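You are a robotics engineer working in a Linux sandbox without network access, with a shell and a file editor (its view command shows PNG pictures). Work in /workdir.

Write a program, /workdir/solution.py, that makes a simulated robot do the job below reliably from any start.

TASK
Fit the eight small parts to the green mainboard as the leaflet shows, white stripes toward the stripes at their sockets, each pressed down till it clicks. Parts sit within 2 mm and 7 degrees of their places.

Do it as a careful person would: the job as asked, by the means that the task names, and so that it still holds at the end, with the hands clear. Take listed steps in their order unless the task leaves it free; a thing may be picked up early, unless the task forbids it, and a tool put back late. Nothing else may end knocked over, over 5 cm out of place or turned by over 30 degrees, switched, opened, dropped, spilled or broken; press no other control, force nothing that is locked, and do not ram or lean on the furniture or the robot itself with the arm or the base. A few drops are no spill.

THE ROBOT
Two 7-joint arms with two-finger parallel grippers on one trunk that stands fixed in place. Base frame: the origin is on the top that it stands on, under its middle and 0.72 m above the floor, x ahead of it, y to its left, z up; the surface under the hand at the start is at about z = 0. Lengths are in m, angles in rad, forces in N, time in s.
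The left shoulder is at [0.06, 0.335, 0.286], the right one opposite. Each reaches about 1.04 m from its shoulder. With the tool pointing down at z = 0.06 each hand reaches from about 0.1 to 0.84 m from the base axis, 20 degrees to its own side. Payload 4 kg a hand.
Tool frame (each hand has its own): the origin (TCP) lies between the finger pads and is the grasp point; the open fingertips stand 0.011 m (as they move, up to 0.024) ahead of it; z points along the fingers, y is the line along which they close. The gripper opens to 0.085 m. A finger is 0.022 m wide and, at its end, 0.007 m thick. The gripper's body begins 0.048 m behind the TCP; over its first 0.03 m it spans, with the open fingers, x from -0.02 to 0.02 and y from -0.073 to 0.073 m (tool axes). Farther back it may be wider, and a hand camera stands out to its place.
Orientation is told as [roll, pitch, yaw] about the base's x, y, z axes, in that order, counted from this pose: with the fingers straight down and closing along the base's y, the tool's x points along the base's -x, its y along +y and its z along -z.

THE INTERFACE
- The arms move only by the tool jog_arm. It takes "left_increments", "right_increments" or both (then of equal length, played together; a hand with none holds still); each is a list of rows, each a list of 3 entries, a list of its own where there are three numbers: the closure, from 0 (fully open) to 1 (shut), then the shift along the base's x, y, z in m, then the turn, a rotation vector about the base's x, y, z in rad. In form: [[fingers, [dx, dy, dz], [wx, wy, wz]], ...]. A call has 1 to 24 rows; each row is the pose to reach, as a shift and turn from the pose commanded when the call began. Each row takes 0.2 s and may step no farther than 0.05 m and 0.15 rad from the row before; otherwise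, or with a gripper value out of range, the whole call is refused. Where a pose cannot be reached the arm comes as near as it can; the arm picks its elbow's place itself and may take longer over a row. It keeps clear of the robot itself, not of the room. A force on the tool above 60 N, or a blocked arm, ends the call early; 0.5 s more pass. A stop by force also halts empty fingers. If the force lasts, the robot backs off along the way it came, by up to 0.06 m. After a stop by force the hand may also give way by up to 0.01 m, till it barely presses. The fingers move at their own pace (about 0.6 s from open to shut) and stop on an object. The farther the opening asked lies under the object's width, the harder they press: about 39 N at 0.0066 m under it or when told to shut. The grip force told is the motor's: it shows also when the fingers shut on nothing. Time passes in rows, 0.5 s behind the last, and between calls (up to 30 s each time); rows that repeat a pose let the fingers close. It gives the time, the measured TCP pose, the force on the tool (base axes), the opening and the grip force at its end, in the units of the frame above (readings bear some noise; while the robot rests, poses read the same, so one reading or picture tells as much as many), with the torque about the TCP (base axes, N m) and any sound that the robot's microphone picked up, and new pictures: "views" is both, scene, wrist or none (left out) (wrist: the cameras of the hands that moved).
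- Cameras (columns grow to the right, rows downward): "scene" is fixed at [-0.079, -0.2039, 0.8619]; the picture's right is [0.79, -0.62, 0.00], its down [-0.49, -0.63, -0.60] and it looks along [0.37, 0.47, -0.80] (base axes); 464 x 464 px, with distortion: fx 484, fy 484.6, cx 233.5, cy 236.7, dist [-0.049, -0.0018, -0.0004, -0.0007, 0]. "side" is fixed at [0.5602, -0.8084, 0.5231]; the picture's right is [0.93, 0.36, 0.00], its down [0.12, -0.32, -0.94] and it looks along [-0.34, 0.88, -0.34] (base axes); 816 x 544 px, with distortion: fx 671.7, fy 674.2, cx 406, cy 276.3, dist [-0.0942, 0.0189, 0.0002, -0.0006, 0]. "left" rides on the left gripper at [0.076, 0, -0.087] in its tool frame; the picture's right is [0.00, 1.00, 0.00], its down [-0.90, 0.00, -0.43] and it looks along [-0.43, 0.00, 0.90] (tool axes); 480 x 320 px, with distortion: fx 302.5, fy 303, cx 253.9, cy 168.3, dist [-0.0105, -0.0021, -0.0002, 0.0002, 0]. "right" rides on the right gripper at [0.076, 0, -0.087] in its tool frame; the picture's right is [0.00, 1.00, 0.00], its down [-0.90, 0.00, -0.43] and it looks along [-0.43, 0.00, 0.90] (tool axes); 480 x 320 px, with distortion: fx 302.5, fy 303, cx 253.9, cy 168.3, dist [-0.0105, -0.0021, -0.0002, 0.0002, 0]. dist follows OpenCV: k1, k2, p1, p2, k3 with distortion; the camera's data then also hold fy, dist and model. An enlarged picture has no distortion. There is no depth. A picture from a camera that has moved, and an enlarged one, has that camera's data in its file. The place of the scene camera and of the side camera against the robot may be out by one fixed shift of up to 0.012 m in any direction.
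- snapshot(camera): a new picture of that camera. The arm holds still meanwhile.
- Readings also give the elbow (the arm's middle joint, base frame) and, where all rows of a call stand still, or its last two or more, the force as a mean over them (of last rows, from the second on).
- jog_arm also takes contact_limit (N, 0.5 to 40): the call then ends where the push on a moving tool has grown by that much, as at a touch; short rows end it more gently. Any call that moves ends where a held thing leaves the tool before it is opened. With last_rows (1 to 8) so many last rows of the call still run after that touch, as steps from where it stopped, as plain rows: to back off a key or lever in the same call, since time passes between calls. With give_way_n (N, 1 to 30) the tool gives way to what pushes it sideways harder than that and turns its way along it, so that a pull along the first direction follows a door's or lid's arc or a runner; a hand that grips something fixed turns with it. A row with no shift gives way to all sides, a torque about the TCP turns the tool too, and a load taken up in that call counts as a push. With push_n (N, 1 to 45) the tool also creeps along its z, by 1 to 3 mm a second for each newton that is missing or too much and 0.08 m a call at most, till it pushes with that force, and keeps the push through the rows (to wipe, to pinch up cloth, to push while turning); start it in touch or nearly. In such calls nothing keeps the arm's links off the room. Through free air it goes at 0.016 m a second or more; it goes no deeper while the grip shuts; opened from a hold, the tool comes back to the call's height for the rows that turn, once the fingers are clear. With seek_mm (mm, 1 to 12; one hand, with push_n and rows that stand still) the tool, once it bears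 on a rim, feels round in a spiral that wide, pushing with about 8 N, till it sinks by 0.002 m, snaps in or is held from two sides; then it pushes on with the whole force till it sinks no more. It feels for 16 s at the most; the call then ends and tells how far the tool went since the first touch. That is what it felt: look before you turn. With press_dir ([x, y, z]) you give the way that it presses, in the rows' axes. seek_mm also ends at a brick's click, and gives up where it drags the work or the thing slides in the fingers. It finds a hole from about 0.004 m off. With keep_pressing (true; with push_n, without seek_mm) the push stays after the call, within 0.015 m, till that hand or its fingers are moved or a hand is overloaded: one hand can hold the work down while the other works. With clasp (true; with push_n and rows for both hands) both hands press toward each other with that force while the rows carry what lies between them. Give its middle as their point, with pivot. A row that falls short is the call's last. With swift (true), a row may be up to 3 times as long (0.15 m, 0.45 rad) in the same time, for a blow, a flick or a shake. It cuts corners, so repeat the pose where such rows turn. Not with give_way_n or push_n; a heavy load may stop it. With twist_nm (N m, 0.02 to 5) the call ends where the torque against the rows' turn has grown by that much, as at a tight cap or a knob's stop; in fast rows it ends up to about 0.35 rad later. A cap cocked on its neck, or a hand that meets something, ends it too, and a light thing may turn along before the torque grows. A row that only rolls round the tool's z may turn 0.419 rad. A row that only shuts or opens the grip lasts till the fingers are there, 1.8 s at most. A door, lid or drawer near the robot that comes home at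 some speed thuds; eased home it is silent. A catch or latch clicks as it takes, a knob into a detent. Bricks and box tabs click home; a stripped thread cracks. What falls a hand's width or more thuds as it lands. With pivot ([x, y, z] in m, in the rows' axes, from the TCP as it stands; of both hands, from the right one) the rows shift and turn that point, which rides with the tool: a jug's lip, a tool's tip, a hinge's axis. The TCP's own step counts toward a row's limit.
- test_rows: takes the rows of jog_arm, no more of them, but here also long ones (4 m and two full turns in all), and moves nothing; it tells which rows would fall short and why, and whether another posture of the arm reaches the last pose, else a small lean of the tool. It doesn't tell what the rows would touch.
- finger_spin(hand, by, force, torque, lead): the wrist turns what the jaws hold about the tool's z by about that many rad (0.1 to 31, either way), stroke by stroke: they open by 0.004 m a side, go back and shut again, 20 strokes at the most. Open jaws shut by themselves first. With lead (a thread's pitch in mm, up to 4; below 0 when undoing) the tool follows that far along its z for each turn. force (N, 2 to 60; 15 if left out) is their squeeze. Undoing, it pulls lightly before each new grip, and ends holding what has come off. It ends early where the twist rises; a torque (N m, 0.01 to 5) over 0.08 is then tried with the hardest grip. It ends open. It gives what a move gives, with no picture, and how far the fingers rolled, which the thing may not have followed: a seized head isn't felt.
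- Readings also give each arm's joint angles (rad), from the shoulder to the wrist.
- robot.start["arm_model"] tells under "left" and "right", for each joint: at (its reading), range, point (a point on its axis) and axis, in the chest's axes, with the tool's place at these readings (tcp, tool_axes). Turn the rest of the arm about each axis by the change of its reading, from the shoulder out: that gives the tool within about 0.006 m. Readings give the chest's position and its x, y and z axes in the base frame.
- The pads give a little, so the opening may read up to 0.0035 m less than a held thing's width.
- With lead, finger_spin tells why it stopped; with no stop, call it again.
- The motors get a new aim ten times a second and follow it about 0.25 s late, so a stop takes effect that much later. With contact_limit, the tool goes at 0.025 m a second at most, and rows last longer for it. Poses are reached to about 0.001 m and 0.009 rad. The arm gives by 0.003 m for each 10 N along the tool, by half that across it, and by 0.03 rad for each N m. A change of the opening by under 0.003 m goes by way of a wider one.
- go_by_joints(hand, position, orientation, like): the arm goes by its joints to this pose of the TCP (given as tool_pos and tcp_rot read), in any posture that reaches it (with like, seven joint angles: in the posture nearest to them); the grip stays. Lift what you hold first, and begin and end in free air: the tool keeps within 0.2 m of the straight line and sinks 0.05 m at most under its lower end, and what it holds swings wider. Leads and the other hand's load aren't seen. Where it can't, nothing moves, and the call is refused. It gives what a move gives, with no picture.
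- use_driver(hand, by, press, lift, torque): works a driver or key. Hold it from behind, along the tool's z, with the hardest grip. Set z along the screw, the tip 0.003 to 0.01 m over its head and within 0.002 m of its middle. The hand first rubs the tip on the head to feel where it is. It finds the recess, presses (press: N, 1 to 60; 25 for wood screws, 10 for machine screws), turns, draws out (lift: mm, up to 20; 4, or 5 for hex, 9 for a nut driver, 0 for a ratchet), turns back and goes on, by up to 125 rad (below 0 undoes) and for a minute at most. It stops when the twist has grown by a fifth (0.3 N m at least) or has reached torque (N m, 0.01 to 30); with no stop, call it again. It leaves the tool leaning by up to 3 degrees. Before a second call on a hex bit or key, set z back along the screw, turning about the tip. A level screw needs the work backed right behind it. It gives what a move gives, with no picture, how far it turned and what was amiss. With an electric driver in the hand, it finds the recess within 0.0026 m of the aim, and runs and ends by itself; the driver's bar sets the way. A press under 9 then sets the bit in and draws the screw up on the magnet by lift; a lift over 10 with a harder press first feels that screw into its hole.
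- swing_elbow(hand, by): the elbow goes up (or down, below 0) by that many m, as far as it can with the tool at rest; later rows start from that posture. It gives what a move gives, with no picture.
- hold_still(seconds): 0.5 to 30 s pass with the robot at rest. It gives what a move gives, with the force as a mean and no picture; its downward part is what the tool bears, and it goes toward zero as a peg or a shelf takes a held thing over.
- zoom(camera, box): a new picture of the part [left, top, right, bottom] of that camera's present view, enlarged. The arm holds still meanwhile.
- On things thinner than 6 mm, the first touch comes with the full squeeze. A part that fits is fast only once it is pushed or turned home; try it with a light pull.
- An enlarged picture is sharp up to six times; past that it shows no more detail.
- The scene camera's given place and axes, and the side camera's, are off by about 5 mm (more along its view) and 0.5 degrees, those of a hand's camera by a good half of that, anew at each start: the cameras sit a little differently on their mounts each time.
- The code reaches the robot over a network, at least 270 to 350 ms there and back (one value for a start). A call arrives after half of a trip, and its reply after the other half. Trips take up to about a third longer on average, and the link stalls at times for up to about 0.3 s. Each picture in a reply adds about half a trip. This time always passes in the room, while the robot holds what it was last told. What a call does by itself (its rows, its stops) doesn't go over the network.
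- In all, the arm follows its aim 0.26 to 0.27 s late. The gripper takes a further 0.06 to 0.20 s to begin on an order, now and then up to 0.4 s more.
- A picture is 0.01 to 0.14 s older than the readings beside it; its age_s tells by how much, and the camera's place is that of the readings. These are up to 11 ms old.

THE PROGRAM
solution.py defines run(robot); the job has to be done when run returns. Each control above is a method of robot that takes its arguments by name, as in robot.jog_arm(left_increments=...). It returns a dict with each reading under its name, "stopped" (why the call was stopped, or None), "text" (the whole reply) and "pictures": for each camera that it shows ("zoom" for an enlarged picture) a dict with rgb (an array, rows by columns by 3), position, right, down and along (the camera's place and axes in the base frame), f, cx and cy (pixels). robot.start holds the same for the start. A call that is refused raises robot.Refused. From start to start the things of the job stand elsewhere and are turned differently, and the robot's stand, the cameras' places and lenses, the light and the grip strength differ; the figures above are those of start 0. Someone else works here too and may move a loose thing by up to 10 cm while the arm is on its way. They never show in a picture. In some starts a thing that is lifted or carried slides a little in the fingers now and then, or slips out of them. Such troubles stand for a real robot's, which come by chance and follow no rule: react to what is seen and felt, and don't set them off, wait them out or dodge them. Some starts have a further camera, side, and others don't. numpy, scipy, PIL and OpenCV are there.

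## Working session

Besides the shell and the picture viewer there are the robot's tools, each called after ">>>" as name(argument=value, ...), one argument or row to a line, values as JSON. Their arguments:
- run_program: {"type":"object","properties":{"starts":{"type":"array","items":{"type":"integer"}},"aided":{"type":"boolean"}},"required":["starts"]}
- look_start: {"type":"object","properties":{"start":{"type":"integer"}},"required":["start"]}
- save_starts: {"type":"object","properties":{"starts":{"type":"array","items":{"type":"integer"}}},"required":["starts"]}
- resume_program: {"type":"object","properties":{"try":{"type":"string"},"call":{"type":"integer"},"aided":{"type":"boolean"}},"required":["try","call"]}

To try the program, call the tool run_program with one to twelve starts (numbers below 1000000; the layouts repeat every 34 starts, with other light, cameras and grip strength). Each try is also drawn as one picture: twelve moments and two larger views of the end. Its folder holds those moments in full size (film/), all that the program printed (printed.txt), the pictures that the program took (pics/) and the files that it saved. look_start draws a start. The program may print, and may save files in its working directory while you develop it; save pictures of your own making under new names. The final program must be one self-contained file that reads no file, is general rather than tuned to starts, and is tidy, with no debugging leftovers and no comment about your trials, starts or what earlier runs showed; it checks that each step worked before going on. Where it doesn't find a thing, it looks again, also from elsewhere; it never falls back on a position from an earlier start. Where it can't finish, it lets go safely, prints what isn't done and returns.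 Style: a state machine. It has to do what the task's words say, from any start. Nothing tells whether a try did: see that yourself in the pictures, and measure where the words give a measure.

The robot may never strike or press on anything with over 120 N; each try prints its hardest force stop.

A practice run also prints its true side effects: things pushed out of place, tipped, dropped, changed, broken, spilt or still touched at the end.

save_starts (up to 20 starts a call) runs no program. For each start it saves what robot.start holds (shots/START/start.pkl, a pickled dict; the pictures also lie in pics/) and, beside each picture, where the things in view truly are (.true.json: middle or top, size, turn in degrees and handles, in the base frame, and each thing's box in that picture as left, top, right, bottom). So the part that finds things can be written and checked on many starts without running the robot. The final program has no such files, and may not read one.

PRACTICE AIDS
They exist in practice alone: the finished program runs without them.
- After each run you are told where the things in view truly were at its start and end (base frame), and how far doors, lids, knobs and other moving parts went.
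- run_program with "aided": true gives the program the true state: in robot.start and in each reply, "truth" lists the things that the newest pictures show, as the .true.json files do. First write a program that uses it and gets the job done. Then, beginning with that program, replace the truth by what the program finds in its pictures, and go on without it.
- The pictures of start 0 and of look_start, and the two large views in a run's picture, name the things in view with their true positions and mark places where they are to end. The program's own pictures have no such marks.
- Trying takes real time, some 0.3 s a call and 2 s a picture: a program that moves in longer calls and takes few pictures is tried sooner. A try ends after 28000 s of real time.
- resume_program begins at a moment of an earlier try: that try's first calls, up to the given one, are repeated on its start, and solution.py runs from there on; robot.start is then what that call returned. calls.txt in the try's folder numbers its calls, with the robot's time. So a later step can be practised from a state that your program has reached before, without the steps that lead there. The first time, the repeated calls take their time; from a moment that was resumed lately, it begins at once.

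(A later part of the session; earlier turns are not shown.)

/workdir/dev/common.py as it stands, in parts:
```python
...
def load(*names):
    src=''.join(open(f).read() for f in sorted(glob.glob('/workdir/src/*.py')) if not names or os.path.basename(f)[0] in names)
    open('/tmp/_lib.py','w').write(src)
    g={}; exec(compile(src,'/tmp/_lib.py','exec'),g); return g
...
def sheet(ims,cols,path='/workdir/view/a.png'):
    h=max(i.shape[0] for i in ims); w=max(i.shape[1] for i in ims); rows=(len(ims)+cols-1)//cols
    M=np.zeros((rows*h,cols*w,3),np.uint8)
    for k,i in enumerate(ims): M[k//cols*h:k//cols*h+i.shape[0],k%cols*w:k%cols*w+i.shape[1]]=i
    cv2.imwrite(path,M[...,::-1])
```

```bash
cd /workdir; cat src/d_view.py; cat dev/common.py dev/fitmodel.py
```

```text
# ---------------------------------------------------------------- pictures and edge fitting

TONE_AXES = np.array([[1, -1, 0], [0.5, 0.5, -1], [1 / 3, 1 / 3, 1 / 3]], np.float32)


def tone(rgb):
    """Red-green, yellow-blue and brightness on a log scale, where light and cast only add."""
    return np.log(np.asarray(rgb, np.float32) + 6) @ TONE_AXES.T


TONES = tone(list(COLOURS.values()))


def sample(image, pixels):
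    """Bilinear values of an image at pixels (rows, columns, 2)."""
    return cv2.remap(image, pixels.astype(np.float32), None, cv2.INTER_LINEAR,
                     borderMode=cv2.BORDER_REPLICATE)


class View:
    """A picture with its camera; `cover` lists the bodies of the hand that hide part of it."""

    def __init__(self, picture, frame=None, cover=()):
        self.rgb = cv2.GaussianBlur(np.asarray(picture["rgb"], np.float32), (0, 0), 0.6)
        self.focal = np.array([picture["f"], picture.get("fy", picture["f"])])
        self.middle = np.array([picture["cx"], picture["cy"]])
        self.distortion = np.array(picture.get("dist", np.zeros(5)), float)
        self.size = np.array(self.rgb.shape[1::-1])
        self.frame = told_camera(picture) if frame is None else frame
        self.cover = list(cover)

    @property
    def eye(self):
        return self.frame[:3, 3]

    def project(self, points):
        local = (points - self.eye) @ self.frame[:3, :3]
        flat = np.clip(local[..., :2] / np.maximum(local[..., 2:], 1e-3), -1.5, 1.5)
        x, y = flat[..., 0], flat[..., 1]
        k1, k2, p1, p2, k3 = self.distortion
        square = x * x + y * y
        scale = 1 + square * (k1 + square * (k2 + square * k3))
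        bent = np.stack([x * scale + 2 * p1 * x * y + p2 * (square + 2 * x * x),
                         y * scale + 2 * p2 * x * y + p1 * (square + 2 * y * y)], -1)
        return bent * self.focal + self.middle - 0.5

    def rays(self, pixels):
        flat = (np.reshape(pixels, (-1, 1, 2)) + 0.5 - self.middle) / self.focal
        flat = cv2.undistortPoints(flat.astype(float), np.eye(3), self.distortion)[:, 0]
        return unit(np.column_stack([flat, np.ones(len(flat))])) @ self.frame[:3, :3].T

    def on_plane(self, pixels, height):
        rays = self.rays(pixels)
        return self.eye + rays * (height - self.eye[2]) / np.minimum(rays[:, 2:], -1e-3)

    def holds(self, pixels, margin=2):
        return np.all((pixels >= margin) & (pixels <= self.size - 1 - margin), axis=-1)

    def pixel_size(self, point):
        return max((point - self.eye) @ self.frame[:3, 2], 0.02) / self.focal[0]


def told_camera(picture):
    axes = np.array([picture["right"], picture["down"], picture["along"]], float).T
    return pose(picture["position"], Rotation.from_matrix(axes).as_matrix())


class Outline:
    """The edge points of a shape that one view shows, with the contrast expected across each."""

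    def __init__(self, view, shape, frame, others=()):
        self.view = view
        points = apply(frame, shape.points)
        index = np.flatnonzero(view.holds(view.project(points), 4))
        bodies = [(shape, frame)] + list(others) + view.cover
        distance = np.linalg.norm(points[index] - view.eye, axis=1)
        sight = (points[index] - view.eye) / distance[:, None]
        index = index[cast_scene(bodies, view.eye, sight)[0] > distance - 0.4 * MM]
        points, sight = points[index], unit(points[index] - view.eye)
        across = np.cross(shape.tangent[index] @ frame[:3, :3].T, sight)
        lengthwise = np.linalg.norm(across, axis=1)
        across = unit(across)
        gap = max(0.2 * MM, 0.9 * view.pixel_size(apply(frame, shape.centre)))
        sides = [cast_scene(bodies, view.eye, unit(points + side * gap * across - view.eye))
                 for side in (1, -1)]
        (range_a, material_a, face_a, body_a), (range_b, material_b, face_b, body_b) = sides
        leap = np.abs(np.minimum(range_a, 9) - np.minimum(range_b, 9)) > 6 * gap + 1.5 * MM
        keep = (material_a != material_b) | (face_a != face_b) | leap
        keep &= ((body_a == 0) | (body_b == 0)) & (lengthwise > 0.3)
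        keep &= (material_a != MATERIAL["hand"]) & (material_b != MATERIAL["hand"])
        contrast = (TONES[material_a] - TONES[material_b]) * (1, 1, 0.7)
        strength = np.linalg.norm(contrast, axis=1)
        shiny = (material_a == MATERIAL["metal"]) | (material_b == MATERIAL["metal"])
        certain = (strength > 0.3) & ~shiny
        outward, fillet = shape.outward[index], shape.fillet[shape.owner[index]]
        local_across = across @ frame[:3, :3]
        facing = outward * (sight @ frame[:3, :3])
        rim = (facing.max(1) > 0) & (facing.min(1) < 0)
        side = np.sign(np.sum(outward * local_across, axis=1))[:, None]
        bulge = np.where(rim[:, None], side * local_across, unit(outward))
        self.index = index[keep]
        self.offset = (fillet[:, None] * (bulge - outward))[keep]
        self.points = shape.points[self.index] + self.offset
        self.across = local_across[keep]
        self.contrast = (unit(contrast) * certain[:, None])[keep]
        self.weight = (lengthwise * np.where(certain, 1.0, np.where(rim, 0.4, 0.15)))[keep]

    def measure(self, frame, reach):
        """Finds each edge within reach: the plane through the eye that holds it, and a weight."""
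        view = self.view
        points, across = apply(frame, self.points), self.across @ frame[:3, :3].T
        if not len(points):
            return points, np.zeros(0)
        sight = unit(points - view.eye)
        pixel = view.pixel_size(points.mean(0))
        step = max(0.5 * pixel, reach / 14)
        count = max(int(reach / step), 3) + 3
        offsets = np.arange(-count, count + 1) * step
        centre = view.project(points)
        normal = (view.project(points + MM * across) - centre) / MM
        along = (view.project(points + MM * np.cross(sight, across)) - centre) / MM
        line = centre[:, None] + offsets[:, None] * normal[:, None]
        profile = sum(sample(view.rgb, line + slide * MM * along[:, None]) for slide in (-0.35, 0, 0.35)) / 3
        ahead, behind = profile[:, 4:], profile[:, :-4]
        slope = np.linalg.norm(profile[:, 3:-1] - profile[:, 1:-3] + 0.5 * (ahead - behind), axis=2)
        change = (tone(ahead) - tone(behind)) * (1, 1, 0.7)
        agreement = np.einsum("nkc,nc->nk", unit(change), self.contrast)
        agreement = np.where(self.contrast.any(1)[:, None], np.clip(0.3 + 1.5 * agreement, 0, 1), 1)
        relative = slope / (np.linalg.norm(ahead + behind, axis=2) / 2 + 40)
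        quality = relative ** 2 / (relative ** 2 + 0.13 ** 2) * agreement
        peak = (slope[:, 1:-1] >= slope[:, 2:]) & (slope[:, 1:-1] > slope[:, :-2])
        nearness = np.exp(-0.5 * (offsets[3:-3] / max(0.6 * reach, 1.5 * pixel)) ** 2)
        merit = quality[:, 1:-1] * peak * nearness
        rows, best = np.arange(len(points)), merit.argmax(1) + 1
        before, top, after = (slope[rows, best + k] for k in (-1, 0, 1))
        found = offsets[best + 2] + step * np.clip(0.5 * (after - before) / (2 * top - before - after + 1e-6), -1, 1)
        weight = self.weight * quality[rows, best] * peak[rows, best - 1]
        seen = unit(points + found[:, None] * across - view.eye)
        return unit(across - np.sum(across * seen, axis=1)[:, None] * seen), weight


def fit_edges(views, shape, frame, slack, reaches, others=(), prior=None):
    """Refines a pose on the edges seen; returns it with the share of edges that agree.

    The columns of `slack` (6 x n) are the shifts and turns about the shape's centre that the
    pose may take, each as long as its standard deviation from the prior (default: the guess).
    """
    prior = frame if prior is None else prior
    pivot = apply(prior, shape.centre)
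    start = np.concatenate([apply(frame, shape.centre) - pivot, turn_vector(frame @ inverse(prior))])
    state = np.linalg.lstsq(slack, start, rcond=None)[0]
    agreeing = total = 0.0
    for reach in reaches:
        outlines = [Outline(view, shape, frame, others) for view in views]
        for _ in range(2):
            measured = [outline.measure(frame, reach) for outline in outlines]
            for _ in range(3):
                centre = apply(frame, shape.centre)
                matrix, vector = np.eye(len(state)), -state
                agreeing = total = 0.0
                for outline, (normal, weight) in zip(outlines, measured):
                    points = apply(frame, outline.points)
                    error = np.sum(normal * (points - outline.view.eye), axis=1)
                    pixel = outline.view.pixel_size(centre)
                    scale = max(0.3 * reach, 0.12 * MM, 0.4 * pixel)
                    trust = weight / (1 + (error / scale) ** 2) ** 2 / (2.5 * scale) ** 2
                    rows = np.hstack([normal, np.cross(points - centre, normal)]) @ slack
                    matrix += rows.T @ (rows * trust[:, None])
                    vector -= rows.T @ (error * trust)
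                    agreeing += np.sum(weight * np.exp(-0.5 * (error / max(0.25 * MM, 0.7 * pixel)) ** 2))
                    total += outline.weight.sum()
                state = state + np.linalg.solve(matrix, vector)
                frame = nudged(prior, slack @ state, pivot)
    return frame, agreeing / (total + 5)


def slack_of(shifts, turns, axes=np.eye(3)):
    """Slack with these standard deviations (m, rad) along and about the columns of `axes`."""
    slack = np.zeros((6, 6))
    slack[:3, :3], slack[3:, 3:] = axes * shifts, axes * turns
    return slack


import glob, pickle, sys, os, time, json
def load(*names):
    src=''.join(open(f).read() for f in sorted(glob.glob('/workdir/src/*.py')) if not names or os.path.basename(f)[0] in names)
    open('/tmp/_lib.py','w').write(src)
    g={}; exec(compile(src,'/tmp/_lib.py','exec'),g); return g
import numpy as np, cv2
np.set_printoptions(precision=3,suppress=True,linewidth=170)
def overlay(g,view,shape,frame,others=(),sc=1,img=None,gain=None):
    if img is None:
        gain=gain or 130/np.median(view.rgb.max(-1))
        img=cv2.resize(np.clip(view.rgb*gain,0,255).astype('u1'),None,fx=sc,fy=sc,interpolation=cv2.INTER_CUBIC)
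    o=g['Outline'](view,shape,frame,others)
    px=(view.project(g['apply'](frame,o.points))+0.5)*sc-0.5
    for p,c in zip(px,o.contrast.any(1)):
        cv2.circle(img,(int(round(p[0]*16)),int(round(p[1]*16))),10,(0,255,255) if c else (255,0,255),-1,cv2.LINE_AA,4)
    return img
def sheet(ims,cols,path='/workdir/view/a.png'):
    h=max(i.shape[0] for i in ims); w=max(i.shape[1] for i in ims); rows=(len(ims)+cols-1)//cols
    M=np.zeros((rows*h,cols*w,3),np.uint8)
    for k,i in enumerate(ims): M[k//cols*h:k//cols*h+i.shape[0],k%cols*w:k%cols*w+i.shape[1]]=i
    cv2.imwrite(path,M[...,::-1])
from common import *
def bundle(g,build,params,views,frames,pitch,reaches,psig=1.0,slack=None,fixed=(),priors=None):
    """free params + one pose per view; returns params, frames, per-view agreement"""
    names=[k for k in params if k not in fixed]; p0=dict(params); p=dict(params)
    priors=priors or list(frames); frames=list(frames)
    for reach in reaches:
        sh=g['Shape'](build(p),pitch)
        D=[]
        for k in names:
            q=dict(p); q[k]+=0.01; t=np.array(build(q),float); lo,hi=t[:,1:4]*1e-3,t[:,4:7]*1e-3
            D.append((lo[sh.owner]+sh.share*(hi-lo)[sh.owner]-sh.points)/0.01)
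        D=np.array(D); n=len(names)
        H=np.eye(n)/psig**2; b=-np.array([p[k]-p0[k] for k in names])/psig**2; ag=[]
        for i,v in enumerate(views):
            frames[i],a=g['fit_edges']([v],sh,frames[i],slack,[reach],prior=priors[i]); ag.append(a)
            o=g['Outline'](v,sh,frames[i]); nrm,w=o.measure(frames[i],reach)
            pts=g['apply'](frames[i],o.points); err=np.sum(nrm*(pts-v.eye),1); c=g['apply'](frames[i],sh.centre)
            sc=max(0.3*reach,0.12e-3,0.4*v.pixel_size(c)); tr=w/(1+(err/sc)**2)**2/(2.5*sc)**2
            Jp=np.einsum('knc,nc->nk',D[:,o.index],nrm@frames[i][:3,:3]); Jx=np.hstack([nrm,np.cross(pts-c,nrm)])@slack
            Hxx=np.eye(Jx.shape[1])+Jx.T@(Jx*tr[:,None]); Hpx=Jp.T@(Jx*tr[:,None])
            H+=Jp.T@(Jp*tr[:,None])-Hpx@np.linalg.solve(Hxx,Hpx.T); b-=Jp.T@(err*tr)
        d=np.linalg.solve(H,b); sd=np.sqrt(np.diag(np.linalg.inv(H)))
        for k,x in zip(names,d): p[k]+=x
    print({k:(round(float(p[k]),2),round(float(s),2)) for k,s in zip(names,sd)}); print('agree',np.round(ag,2))
    return p,frames
def shift_search(g,view,shape,frame,span,grain):
    c=g['apply'](frame,shape.centre); px=view.pixel_size(c); k=max(grain/px,1.0)
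    T=g['tone'](cv2.GaussianBlur(view.rgb,(0,0),k))*np.float32([1,1,.7])
    gx=cv2.Sobel(T,-1,1,0)*k/8; gy=cv2.Sobel(T,-1,0,1)*k/8
    m=np.sqrt((gx**2+gy**2).sum(-1,keepdims=True)+0.05**2); G=np.concatenate([gx/m,gy/m],-1)
    o=g['Outline'](view,shape,frame); P=g['apply'](frame,o.points); u=view.project(P); n=g['unit'](view.project(P+1e-3*o.across@frame[:3,:3].T)-u)
    W=np.hstack([o.contrast*n[:,:1],o.contrast*n[:,1:]])*o.weight[:,None]
    s=np.arange(-span,span+1e-9,grain*0.7)/px; S=np.stack(np.meshgrid(s,s),-1).reshape(-1,2)
    q=np.clip(np.round(u[:,None]+S).astype(int),0,view.size-1)
    sc=np.einsum('nkc,nc->k',G[q[...,1],q[...,0]],W)
    u0=view.project(c); a=view.on_plane(np.array([u0,u0+S[sc.argmax()]]),c[2])
    return g['shifted'](frame,a[1]-a[0])
```

```bash
cd /workdir; cat dev/fitboard.py dev/ex_base.py dev/ex_kin.py dev/cal0.py dev/mo.py
```

```text
from fitmodel import *
g=load('a','b','d'); globals().update({k:v for k,v in g.items() if k[0]!='_'})
P={'pw': 170.0, 'pd': 109.78, 'pz': 13.6, 'bw': 206, 'bd': 130, 'bz': 4.99, 'x1': -56.02, 'x2': -17.99, 'x3': 20.11, 'dy': 26.21, 'dw': 18.87, 'dd': 23.87, 'dz': 21.0, 'dsx': 6.36, 'dsw': 1.72, 'dsd': 19.87, 'rx': 60.17, 'ry': 25.19, 'rw': 26.98, 'rd': 28.93, 'rz': 22.94, 'cx': -54.15, 'cy': -22.88, 'cw': 23.94, 'cd': 42.95, 'cz': 20.95, 'csx': 8.91, 'csd': 37.02, 'fx': -17.17, 'fy': -27.92, 'fw': 22.91, 'fd': 8.92, 'fz': 21.92, 'fsx': 4.72, 'fsw': 5.9, 'fsd': 1.49, 'mx': 22.02, 'my': -29.87, 'mw': 23.84, 'md': 13.89, 'mz': 21.96, 'ox': 60.13, 'oy': -29.91, 'ow': 18.97, 'sg': 2.57, 'sd': 2.71, 'sw1': 17.16, 'sw2': 25.18, 'sw3': 22.16, 'sw4': 22.18, 'sw5': 17.17, 'sz': 13.57, 'r1x': -7.52, 'r1y': 5.89, 'r2x': -7.56, 'r2y': -7.16, 'r3x': 7.51, 'r3y': -7.17, 'r4x': 4.97, 'r4y': 7.79, 'rsw': 1.65, 'rsd': 6.97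, 'c1x': -20.12, 'c1y': -7.81, 'c1w': 9.12, 'c1d': 7.01, 'c2x': 5.93, 'c2y': -9.86, 'c2w': 5.1, 'c2d': 4.07, 'c3x': 30.02, 'c3y': -8.88, 'c3w': 10.06, 'c3d': 5.99, 'c4x': 52.08, 'c4y': -9.9, 'c4w': 4.0, 'c4d': 6.06, 'c5x': 70.13, 'c5y': -9.9, 'c5w': 6.01, 'c5d': 4.04, 'chz': 14.67}
def build(p):
    class o: pass
    o.__dict__ if 0 else None
    q=type('q',(),p); B=[box('metal',0,0,q.bw,q.bd,0,q.bz),box('pcb',0,0,q.pw,q.pd,q.pz-1.6,q.pz)]
    def stripe(x,y,d,w): B.append(decal('white',x,y-d/2-q.sg,w,q.sd,q.sz))
    for x in(q.x1,q.x2,q.x3):
        B.append(box('ivory',x,q.dy,q.dw,q.dd,q.pz,q.dz)); stripe(x,q.dy,q.dd,q.sw1)
        for s in(-1,1): B.append(decal('slot',x+s*q.dsx,q.dy,q.dsw,q.dsd,q.dz))
    B.append(box('ivory',q.rx,q.ry,q.rw,q.rd,q.pz,q.rz)); stripe(q.rx,q.ry,q.rd,q.sw2)
    for x,y in((q.r1x,q.r1y),(q.r2x,q.r2y),(q.r3x,q.r3y)): B.append(decal('slot',q.rx+x,q.ry+y,q.rsw,q.rsd,q.rz))
    B.append(decal('slot',q.rx+q.r4x,q.ry+q.r4y,q.rsd,q.rsw,q.rz))
    B.append(box('ivory',q.cx,q.cy,q.cw,q.cd,q.pz,q.cz)); stripe(q.cx,q.cy,q.cd,q.sw3)
    for s in(-1,1): B.append(decal('slot',q.cx+s*q.csx,q.cy,q.dsw,q.csd,q.cz))
    B.append(box('ivory',q.fx,q.fy,q.fw,q.fd,q.pz,q.fz))
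    for s in(-1,1): B.append(decal('slot',q.fx+s*q.fsx,q.fy,q.fsw,q.fsd,q.fz))
    B.append(box('green',q.mx,q.my,q.mw,q.md,q.pz,q.mz)); stripe(q.mx,q.my,q.md,q.sw4)
    B.append(box('orange',q.ox,q.oy,q.ow,q.md,q.pz,q.mz)); stripe(q.ox,q.oy,q.md,q.sw5)
    for i in range(1,6): B.append(box('black',p[f'c{i}x'],p[f'c{i}y'],p[f'c{i}w'],p[f'c{i}d'],q.pz,q.chz))
    return B
def hand_cover(e,h='right'):
    r=e['read']; R=Rotation.from_euler('xyz',r[h+'_tcp_rot']).as_matrix()@np.diag([-1.,1,-1]); w=r[h+'_gripper_width']*500
    return [(Shape([box('hand',0,s*(w+7),26,18,-30,14) for s in(-1,1)]+[box('hand',0,s*(w+15),40,44,-70,-18) for s in (-1,1)],100),pose(r[h+'_tool_pos'],R))]
if __name__=='__main__':
    L=[e for e in pickle.load(open('runs/006_start0/log.pkl','rb')) if e['tag'] in('board full','board')]
    V=[View(e['pic'],cover=hand_cover(e)) for e in L]
    F0=pose((0.249,0.2052,0),turn(-Z*np.pi/2)); sh=Shape(build(P),2.0)
    sl=slack_of([4e-3]*3,[0.01]*3); frames=[]
    for e,v in zip(L,V):
        if e['tag']=='board full':
            F,a=fit_edges([v],sh,shift_search(g,v,sh,F0,0.012,0.001),sl,[4e-3,2e-3,2e-3,1e-3]); print(F[:3,3]*1000,turn_vector(F@inverse(F0))*1000,a)
        frames.append(F)
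    p,fr=bundle(g,build,P,V,frames,2.0,[3e-3,2e-3,1.5e-3,1.5e-3,1e-3,1e-3,.7e-3,.7e-3,.5e-3,.5e-3,.5e-3],slack=sl,fixed=('pz','pw'),psig=2)
    pickle.dump((p,fr),open('dev/board.pkl','wb'))
    sh=Shape(build(p),1.5)
    sheet([overlay(g,V[i],sh,fr[i],sc=1.3) for i in(0,22,35,45)],2)
import numpy as np, pickle, math
from scipy.spatial.transform import Rotation as Rot
R0=np.diag([-1.,1,-1])
def rz(a): return Rot.from_rotvec([0,0,a]).as_matrix()
def ry(a): return Rot.from_rotvec([0,a,0]).as_matrix()
def rx(a): return Rot.from_rotvec([a,0,0]).as_matrix()
class B:
    def __init__(s,robot):
        s.r=robot; s.last=robot.start; s.log=[]; s.g={'left':0,'right':0}
    def pose(s,h):
        return np.array(s.last[h+'_tool_pos']), Rot.from_euler('xyz',s.last[h+'_tcp_rot']).as_matrix()@R0
    def show(s,h,tag=''):
        r=s.last
        print(tag,r['clock'],r[h+'_tool_pos'],r[h+'_tcp_rot'],'F',r[h+'_wrist_force'],'w',r[h+'_gripper_width'],r[h+'_grasp_force'],'q',r[h+'_joint angles'],'STOP' if r['stopped'] else '',r['stopped'] or '')
    def move(s,h,p,R,g=None,step=0.04,**kw):
        if g is not None: s.g[h]=g
        for k in range(4):
            p0,Ra=s.pose(h)
            d=np.array(p)-p0; w=Rot.from_matrix(R@Ra.T).as_rotvec()
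            n=max(1,math.ceil(max(np.linalg.norm(d)/step,np.linalg.norm(w)/0.14)))
            m=min(n,23)
            rows=[[s.g[h],list(d*(i+1)/n),list(w*(i+1)/n)] for i in range(m)]
            rows.append(rows[-1])
            s.last=s.r.jog_arm(**{h+'_increments':rows},**kw)
            if m==n: break
        return s.last
    def joints(s,h,p,R,like=None):
        kw={} if like is None else {'like':list(like)}
        s.last=s.r.go_by_joints(hand=h,position=list(map(float,p)),orientation=list(Rot.from_matrix(R@R0.T).as_euler('xyz')),**kw)
        return s.last
    def zoom_at(s,cam,pic,X,half,tag=''):
        d=np.array(X)-pic['position']; z=d@pic['along']
        u=pic['cx']+pic['f']*(d@pic['right'])/z; v=pic['cy']+pic['f']*(d@pic['down'])/z
        H,W=pic['rgb'].shape[:2]
        hh=max(half*pic['f']/z,H/12); hw=hh*W/H
        u=np.clip(u,hw,W-hw); v=np.clip(v,hh,H-hh)
        r=s.r.zoom(camera=cam,box=[int(u-hw),int(v-hh),int(u+hw),int(v+hh)])
        s.keep(tag,cam,r['pictures']['zoom'])
    def keep(s,tag,cam,pic):
        s.log.append(dict(tag=tag,cam=cam,pic=pic,read={k:v for k,v in s.last.items() if k not in('pictures',)}))
    def snap(s,cam,tag=''):
        p=s.r.snapshot(camera=cam)['pictures'][cam]; s.keep(tag,cam,p); return p
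    def save(s): pickle.dump(s.log,open('log.pkl','wb'))
CAMP=np.array([0.076,0,-0.087])
SIGN={'left':np.array([-1,1,1,1,1,1,1.]),'right':np.array([1,1,-1,1,-1,1,-1.])}
SH={'left':np.array([0.06,0.33,0.286]),'right':np.array([0.06,-0.33,0.286])}
def ik1(h,p,R,psi=0,br=1):
    S=SH[h]; W=np.array(p)-0.3095*R[:,2]; L1,L2=0.4208,0.3144
    d=np.linalg.norm(W-S); u=(W-S)/d
    q4=math.acos(np.clip((d*d-L1*L1-L2*L2)/(2*L1*L2),-1,1))
    a=(d*d+L1*L1-L2*L2)/(2*d); hh=math.sqrt(max(L1*L1-a*a,0))
    up=np.array([0,0,1.])-u[2]*u; up/=np.linalg.norm(up); sd=np.cross(u,up)
    E=S+a*u+hh*(math.cos(psi)*up+math.sin(psi)*sd)
    e1=(E-S)/L1; e2=(W-E)/L2
    a1=math.atan2(e1[1],e1[0]); q2=math.acos(e1[2])
    if e1[:2]@u[:2]<0: a1=math.atan2(-e1[1],-e1[0]); q2=-q2
    A=rz(a1)@ry(q2); f=A.T@e2; a3=math.atan2(f[1],f[0])
    M=(A@rz(a3)@ry(q4)).T@R@rz(math.pi)
    q6=br*math.acos(M[2,2]); a5=math.atan2(br*M[1,2],br*M[0,2]); a7=math.atan2(br*M[2,1],-br*M[2,0])
    return np.array([a1,q2,a3,q4,a5,q6,a7])*SIGN[h]
from fitboard import *
from scipy.optimize import least_squares
p,fr=pickle.load(open('dev/board.pkl','rb'))
L=[e for e in pickle.load(open('runs/006_start0/log.pkl','rb')) if e['tag'] in('board full','board')]
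R0=np.diag([-1.,1,-1])
C=[told_camera(e['pic']) for e in L]; T=[pose(e['read']['right_tool_pos'],Rotation.from_euler('xyz',e['read']['right_tcp_rot']).as_matrix()@R0) for e in L]
Bc=[inverse(c)@f for c,f in zip(C,fr)]
def P6(x): return pose(x[:3],turn(x[3:]))
F0=pose((0.25,0.205,0),turn(-Z*np.pi/2)); M0=inverse(T[0])@C[0]
for name,idx in(('full',range(0,60,5)),('zoom',[i for i in range(60) if i%5])):
  for mode in('tool','cam','cam+base'):
    def res(x):
        out=[]
        for i in idx:
            if mode=='tool': cam=T[i]@M0@P6(x[:6])
            else: cam=C[i]@P6(x[:6])
            if mode=='cam+base': cam=pose(cam[:3,3],turn(x[12:15])@cam[:3,:3])
            D=inverse(F0@P6(x[6:12]))@cam@Bc[i]
            out.append(np.r_[D[:3,3]+np.cross(turn_vector(D),[0,0,.02]),turn_vector(D)*0.05])
        return np.r_[np.ravel(out),x[12:]*1e-3]*1000
    r=least_squares(res,np.zeros(15)); e=r.fun[:-3].reshape(-1,6)
    print(name,mode,r.x*1000,'rms',e.std(0))
    if mode=='cam+base' and name=='full': print(e)
import sys, numpy as np, cv2
# usage: mo.py out cols scale files...
out,cols,sc=sys.argv[1],int(sys.argv[2]),float(sys.argv[3]); fs=sys.argv[4:]
ims=[cv2.imread(f) for f in fs]
ims=[cv2.resize(i,None,fx=sc,fy=sc,interpolation=cv2.INTER_CUBIC if sc>1 else cv2.INTER_AREA) for i in ims]
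h=max(i.shape[0] for i in ims); w=max(i.shape[1] for i in ims)
rows=(len(ims)+cols-1)//cols
M=np.zeros((rows*h,cols*w,3),np.uint8)
for k,(i,f) in enumerate(zip(ims,fs)):
    cv2.putText(i,f.split('/')[-1][:-4],(3,12),0,0.42,(0,255,255),1)
    M[k//cols*h:k//cols*h+i.shape[0],k%cols*w:k%cols*w+i.shape[1]]=i
cv2.imwrite(out,M)
```

View /workdir/start0/pics/000_scene.png

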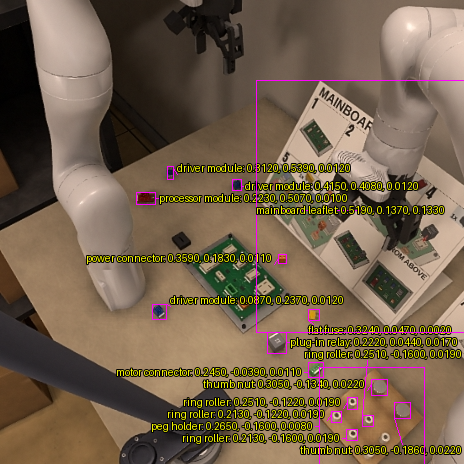

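```bash
cd /workdir; cat solution.py; ls runs/004_start4/pics | head -100 | tr '\n' ' '; cat dev/lay2.py; python3 - <<'E'
import pickle
for r in ('004_start4','006_start0'):
    L=pickle.load(open(f'runs/{r}/log.pkl','rb'))
    print(r,[(i,e['tag']) for i,e in enumerate(L) if 'board' not in e['tag']])
E
```

```text
import numpy as np, pickle, math
from scipy.spatial.transform import Rotation as Rot
R0=np.diag([-1.,1,-1])
def rz(a): return Rot.from_rotvec([0,0,a]).as_matrix()
def ry(a): return Rot.from_rotvec([0,a,0]).as_matrix()
def rx(a): return Rot.from_rotvec([a,0,0]).as_matrix()
class B:
    def __init__(s,robot):
        s.r=robot; s.last=robot.start; s.log=[]; s.g={'left':0,'right':0}
    def pose(s,h):
        return np.array(s.last[h+'_tool_pos']), Rot.from_euler('xyz',s.last[h+'_tcp_rot']).as_matrix()@R0
    def show(s,h,tag=''):
        r=s.last
        print(tag,r['clock'],r[h+'_tool_pos'],r[h+'_tcp_rot'],'F',r[h+'_wrist_force'],'w',r[h+'_gripper_width'],r[h+'_grasp_force'],'q',r[h+'_joint angles'],'STOP' if r['stopped'] else '',r['stopped'] or '')
    def move(s,h,p,R,g=None,step=0.04,**kw):
        if g is not None: s.g[h]=g
        for k in range(4):
            p0,Ra=s.pose(h)
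            d=np.array(p)-p0; w=Rot.from_matrix(R@Ra.T).as_rotvec()
            n=max(1,math.ceil(max(np.linalg.norm(d)/step,np.linalg.norm(w)/0.14)))
            m=min(n,23)
            rows=[[s.g[h],list(d*(i+1)/n),list(w*(i+1)/n)] for i in range(m)]
            rows.append(rows[-1])
            s.last=s.r.jog_arm(**{h+'_increments':rows},**kw)
            if m==n: break
        return s.last
    def joints(s,h,p,R,like=None):
        kw={} if like is None else {'like':list(like)}
        s.last=s.r.go_by_joints(hand=h,position=list(map(float,p)),orientation=list(Rot.from_matrix(R@R0.T).as_euler('xyz')),**kw)
        return s.last
    def zoom_at(s,cam,pic,X,half,tag=''):
        d=np.array(X)-pic['position']; z=d@pic['along']
        u=pic['cx']+pic['f']*(d@pic['right'])/z; v=pic['cy']+pic['f']*(d@pic['down'])/z
        H,W=pic['rgb'].shape[:2]
        hh=max(half*pic['f']/z,H/12); hw=hh*W/H
        u=np.clip(u,hw,W-hw); v=np.clip(v,hh,H-hh)
        r=s.r.zoom(camera=cam,box=[int(u-hw),int(v-hh),int(u+hw),int(v+hh)])
        s.keep(tag,cam,r['pictures']['zoom'])
    def keep(s,tag,cam,pic):
        s.log.append(dict(tag=tag,cam=cam,pic=pic,read={k:v for k,v in s.last.items() if k not in('pictures',)}))
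    def snap(s,cam,tag=''):
        p=s.r.snapshot(camera=cam)['pictures'][cam]; s.keep(tag,cam,p); return p
    def save(s): pickle.dump(s.log,open('log.pkl','wb'))
CAMP=np.array([0.076,0,-0.087])
SIGN={'left':np.array([-1,1,1,1,1,1,1.]),'right':np.array([1,1,-1,1,-1,1,-1.])}
SH={'left':np.array([0.06,0.33,0.286]),'right':np.array([0.06,-0.33,0.286])}
def ik1(h,p,R,psi=0,br=1):
    S=SH[h]; W=np.array(p)-0.3095*R[:,2]; L1,L2=0.4208,0.3144
    d=np.linalg.norm(W-S); u=(W-S)/d
    q4=math.acos(np.clip((d*d-L1*L1-L2*L2)/(2*L1*L2),-1,1))
    a=(d*d+L1*L1-L2*L2)/(2*d); hh=math.sqrt(max(L1*L1-a*a,0))
    up=np.array([0,0,1.])-u[2]*u; up/=np.linalg.norm(up); sd=np.cross(u,up)
    E=S+a*u+hh*(math.cos(psi)*up+math.sin(psi)*sd)
    e1=(E-S)/L1; e2=(W-E)/L2
    a1=math.atan2(e1[1],e1[0]); q2=math.acos(e1[2])
    if e1[:2]@u[:2]<0: a1=math.atan2(-e1[1],-e1[0]); q2=-q2
    A=rz(a1)@ry(q2); f=A.T@e2; a3=math.atan2(f[1],f[0])
    M=(A@rz(a3)@ry(q4)).T@R@rz(math.pi)
    q6=br*math.acos(M[2,2]); a5=math.atan2(br*M[1,2],br*M[0,2]); a7=math.atan2(br*M[2,1],-br*M[2,0])
    return np.array([a1,q2,a3,q4,a5,q6,a7])*SIGN[h]
def run(robot):
    b=B(robot)
    def go(h,p,R,psi=0,tag=''):
        q=ik1(h,p,R,psi)
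        try:
            b.joints(h,p,R,q); b.show(h,tag); return True
        except robot.Refused as e: print('REF',tag,e); return False
    go('left',[0.30,0.6,0.25],R0)
    go('right',[0.3,0.0,0.2],R0)
    c=np.array([0.25,0.20,0.015])
    for yaw,tilt,dist in ((0,25,0.08),(0,0,0.07),(0,-25,0.08),(0.8,0,0.07),(1.57,25,0.08),(1.57,0,0.08),(1.57,-25,0.08),(2.3,0,0.07),(3.14,-10,0.07),(-1.57,25,0.06),(-1.57,0,0.08),(-0.8,15,0.06)):
        R=rz(yaw)@ry(math.radians(tilt))@R0
        p=c-R@np.array([0,0,0.072])-R@np.array([-0.43,0,0.9])*(dist-0.06)
        if go('right',p,R,tag=f'{yaw} {tilt}'):
            pic=b.snap('right','board full')
            for dy in(-0.048,0.048):
                for dx in (-0.025,0.025): b.zoom_at('right',pic,c+[dx,dy,0.005],0.034,'board')
    for name,c in (('plug-in relay',[0.222,0.044,0.017]),('motor connector',[0.245,-0.039,0.011]),('flat fuse',[0.324,0.047,0.002])):
        c=np.array(c)
        for yaw,tilt in ((0,25),(-0.5,-15),(-1.5,-5),(-2.4,-15),(2.5,-15),(1.57,-35),(0.8,-25),(0,0)):
            R=rz(yaw)@ry(math.radians(tilt))@R0
            p=c-R@np.array([0,0,0.072])
            p[2]=max(p[2],0.075)
            if go('right',p,R,tag=f'{name} {yaw} {tilt}'):
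                pic=b.snap('right',name+' full'); b.zoom_at('right',pic,c,0.026,name)
    go('right',[0.3,0.05,0.12],R0)
    for g in (0,0.5,0.7,0.8,1):
        b.move('right',[0.3,0.05,0.12],R0,g=g); b.last=robot.hold_still(seconds=0.5); b.show('right',str(g))
        pic=b.snap('right','finger full'); b.zoom_at('right',pic,[0.3,0.05,0.11],0.03,'finger')
    b.save()
000_left.json 000_left.png 000_right.json 000_right.png 000_scene.json 000_scene.png 000_side.json 000_side.png 001_zoom.json 001_zoom.png 002_zoom.json 002_zoom.png 003_zoom.json 003_zoom.png 004_zoom.json 004_zoom.png 005_zoom.json 005_zoom.png 006_zoom.json 006_zoom.png 007_zoom.json 007_zoom.png 008_zoom.json 008_zoom.png 013_right.json 013_right.png 014_zoom.json 014_zoom.png 017_right.json 017_right.png 018_zoom.json 018_zoom.png 020_right.json 020_right.png 021_zoom.json 021_zoom.png 024_right.json 024_right.png 025_zoom.json 025_zoom.png 028_right.json 028_right.png 029_zoom.json 029_zoom.png 032_right.json 032_right.png 033_zoom.json 033_zoom.png 037_right.json 037_right.png 038_zoom.json 038_zoom.png 040_right.json 040_right.png 041_zoom.json 041_zoom.png 044_right.json 044_right.png 045_zoom.json 045_zoom.png 047_right.json 047_right.png 048_zoom.json 048_zoom.png 051_right.json 051_right.png 053_zoom.json 053_zoom.png 055_right.json 055_right.png 056_zoom.json 056_zoom.png 060_right.json 060_right.png 061_zoom.json 061_zoom.png 064_right.json 064_right.png 065_zoom.json 065_zoom.png 067_right.json 067_right.png 068_zoom.json 068_zoom.png 071_right.json 071_right.png 072_zoom.json 072_zoom.png 074_right.json 074_right.png 075_zoom.json 075_zoom.png 079_right.json 079_right.png 080_zoom.json 080_zoom.png 084_right.json 084_right.png 085_zoom.json 085_zoom.png import json,glob,collections
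for i in range(34):
    th={}
    for f in glob.glob(f'shots/{i}/pics/*.true.json'):
        for t in json.load(open(f))['things']:
            th[(t['name'],tuple(t['centre']))]=t
    s=f'{i}: '
    for (n,c),t in sorted(th.items()):
        if n in ('mainboard leaflet','reducer leaflet','fuse holder','peg holder','disc holder'): s+=f"{n[:9]}({c[0]:.3f},{c[1]:.3f},{t['yaw']:.0f},{t['size'] if 'red' in n else ''}) "
    print(s)
004_start4 [(0, 'driver module'), (1, 'driver module'), (2, 'driver module'), (3, 'processor module'), (4, 'plug-in relay'), (5, 'flat fuse'), (6, 'motor connector'), (7, 'power connector'), (8, 'power connector full'), (9, 'power connector'), (10, 'power connector full'), (11, 'power connector'), (12, 'power connector full'), (13, 'power connector'), (14, 'power connector full'), (15, 'power connector'), (16, 'power connector full'), (17, 'power connector'), (18, 'power connector full'), (19, 'power connector'), (20, 'processor module full'), (21, 'processor module'), (22, 'processor module full'), (23, 'processor module'), (24, 'processor module full'), (25, 'processor module'), (26, 'processor module full'), (27, 'processor module'), (28, 'processor module full'), (29, 'processor module'), (30, 'processor module full'), (31, 'processor module'), (32, 'driver module full'), (33, 'driver module'), (34, 'driver module full'), (35, 'driver module'), (36, 'driver module full'), (37, 'driver module'), (38, 'driver module full'), (39, 'driver module'), (40, 'driver module full'), (41, 'driver module'), (42, 'driver module full'), (43, 'driver module'), (44, 'flat fuse full'), (45, 'flat fuse'), (46, 'flat fuse full'), (47, 'flat fuse'), (48, 'flat fuse full'), (49, 'flat fuse'), (50, 'flat fuse full'), (51, 'flat fuse'), (52, 'flat fuse full'), (53,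 'flat fuse')]
006_start0 [(60, 'plug-in relay full'), (61, 'plug-in relay'), (62, 'plug-in relay full'), (63, 'plug-in relay'), (64, 'plug-in relay full'), (65, 'plug-in relay'), (66, 'plug-in relay full'), (67, 'plug-in relay'), (68, 'plug-in relay full'), (69, 'plug-in relay'), (70, 'plug-in relay full'), (71, 'plug-in relay'), (72, 'plug-in relay full'), (73, 'plug-in relay'), (74, 'motor connector full'), (75, 'motor connector'), (76, 'motor connector full'), (77, 'motor connector'), (78, 'motor connector full'), (79, 'motor connector'), (80, 'motor connector full'), (81, 'motor connector'), (82, 'motor connector full'), (83, 'motor connector'), (84, 'motor connector full'), (85, 'motor connector'), (86, 'flat fuse full'), (87, 'flat fuse'), (88, 'flat fuse full'), (89, 'flat fuse'), (90, 'flat fuse full'), (91, 'flat fuse'), (92, 'flat fuse full'), (93, 'flat fuse'), (94, 'flat fuse full'), (95, 'flat fuse'), (96, 'flat fuse full'), (97, 'flat fuse'), (98, 'flat fuse full'), (99, 'flat fuse'), (100, 'flat fuse full'), (101, 'flat fuse'), (102, 'finger full'), (103, 'finger'), (104, 'finger full'), (105, 'finger'), (106, 'finger full'), (107, 'finger'), (108, 'finger full'), (109, 'finger'), (110, 'finger full'), (111, 'finger')]
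```

```bash
cd /workdir; cat > dev/sh1.py <<'E'
from common import *
L=pickle.load(open('runs/004_start4/log.pkl','rb'))
def im(e):
    a=e['pic']['rgb'].astype('f4'); a=np.clip(a*150/np.median(a.max(-1)),0,255).astype('u1'); return a[:,60:420]
sheet([im(L[i]) for i in (9,11,13,15,17,19, 21,23,25,27,29,31)],4)
E
rm -f view/a.png; python3 dev/sh1.py
```

```text
(no output)
```

View /workdir/view/a.png

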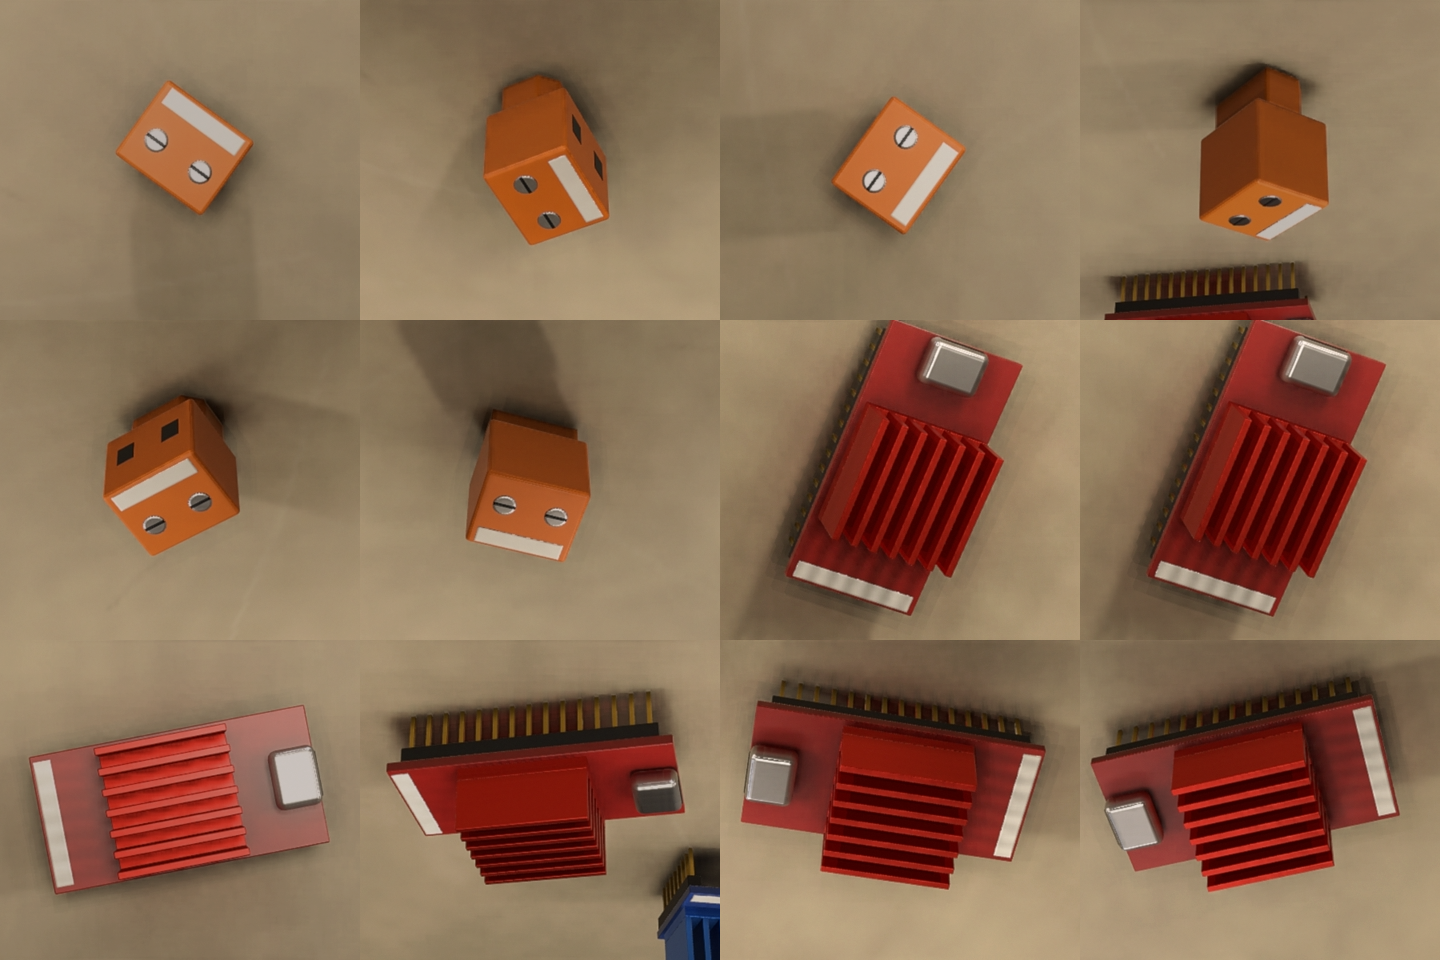

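```bash
cd /workdir; cat > dev/sh1.py <<'E'
from common import *
L=pickle.load(open('runs/004_start4/log.pkl','rb')); K=pickle.load(open('runs/006_start0/log.pkl','rb'))
def im(e):
    a=e['pic']['rgb'].astype('f4'); a=np.clip(a*150/np.median(a.max(-1)),0,255).astype('u1')
    if a.shape[0]>320: a=cv2.resize(a,(480,320),interpolation=cv2.INTER_AREA)
    return a[20:300,90:390]
sheet([im(L[i]) for i in (33,35,37,39,41, 45,47,49,6)]+[im(K[i]) for i in(89,61,63,65,69,71)],5)
E
rm -f view/a.png; python3 dev/sh1.py
```

```text
(no output)
```

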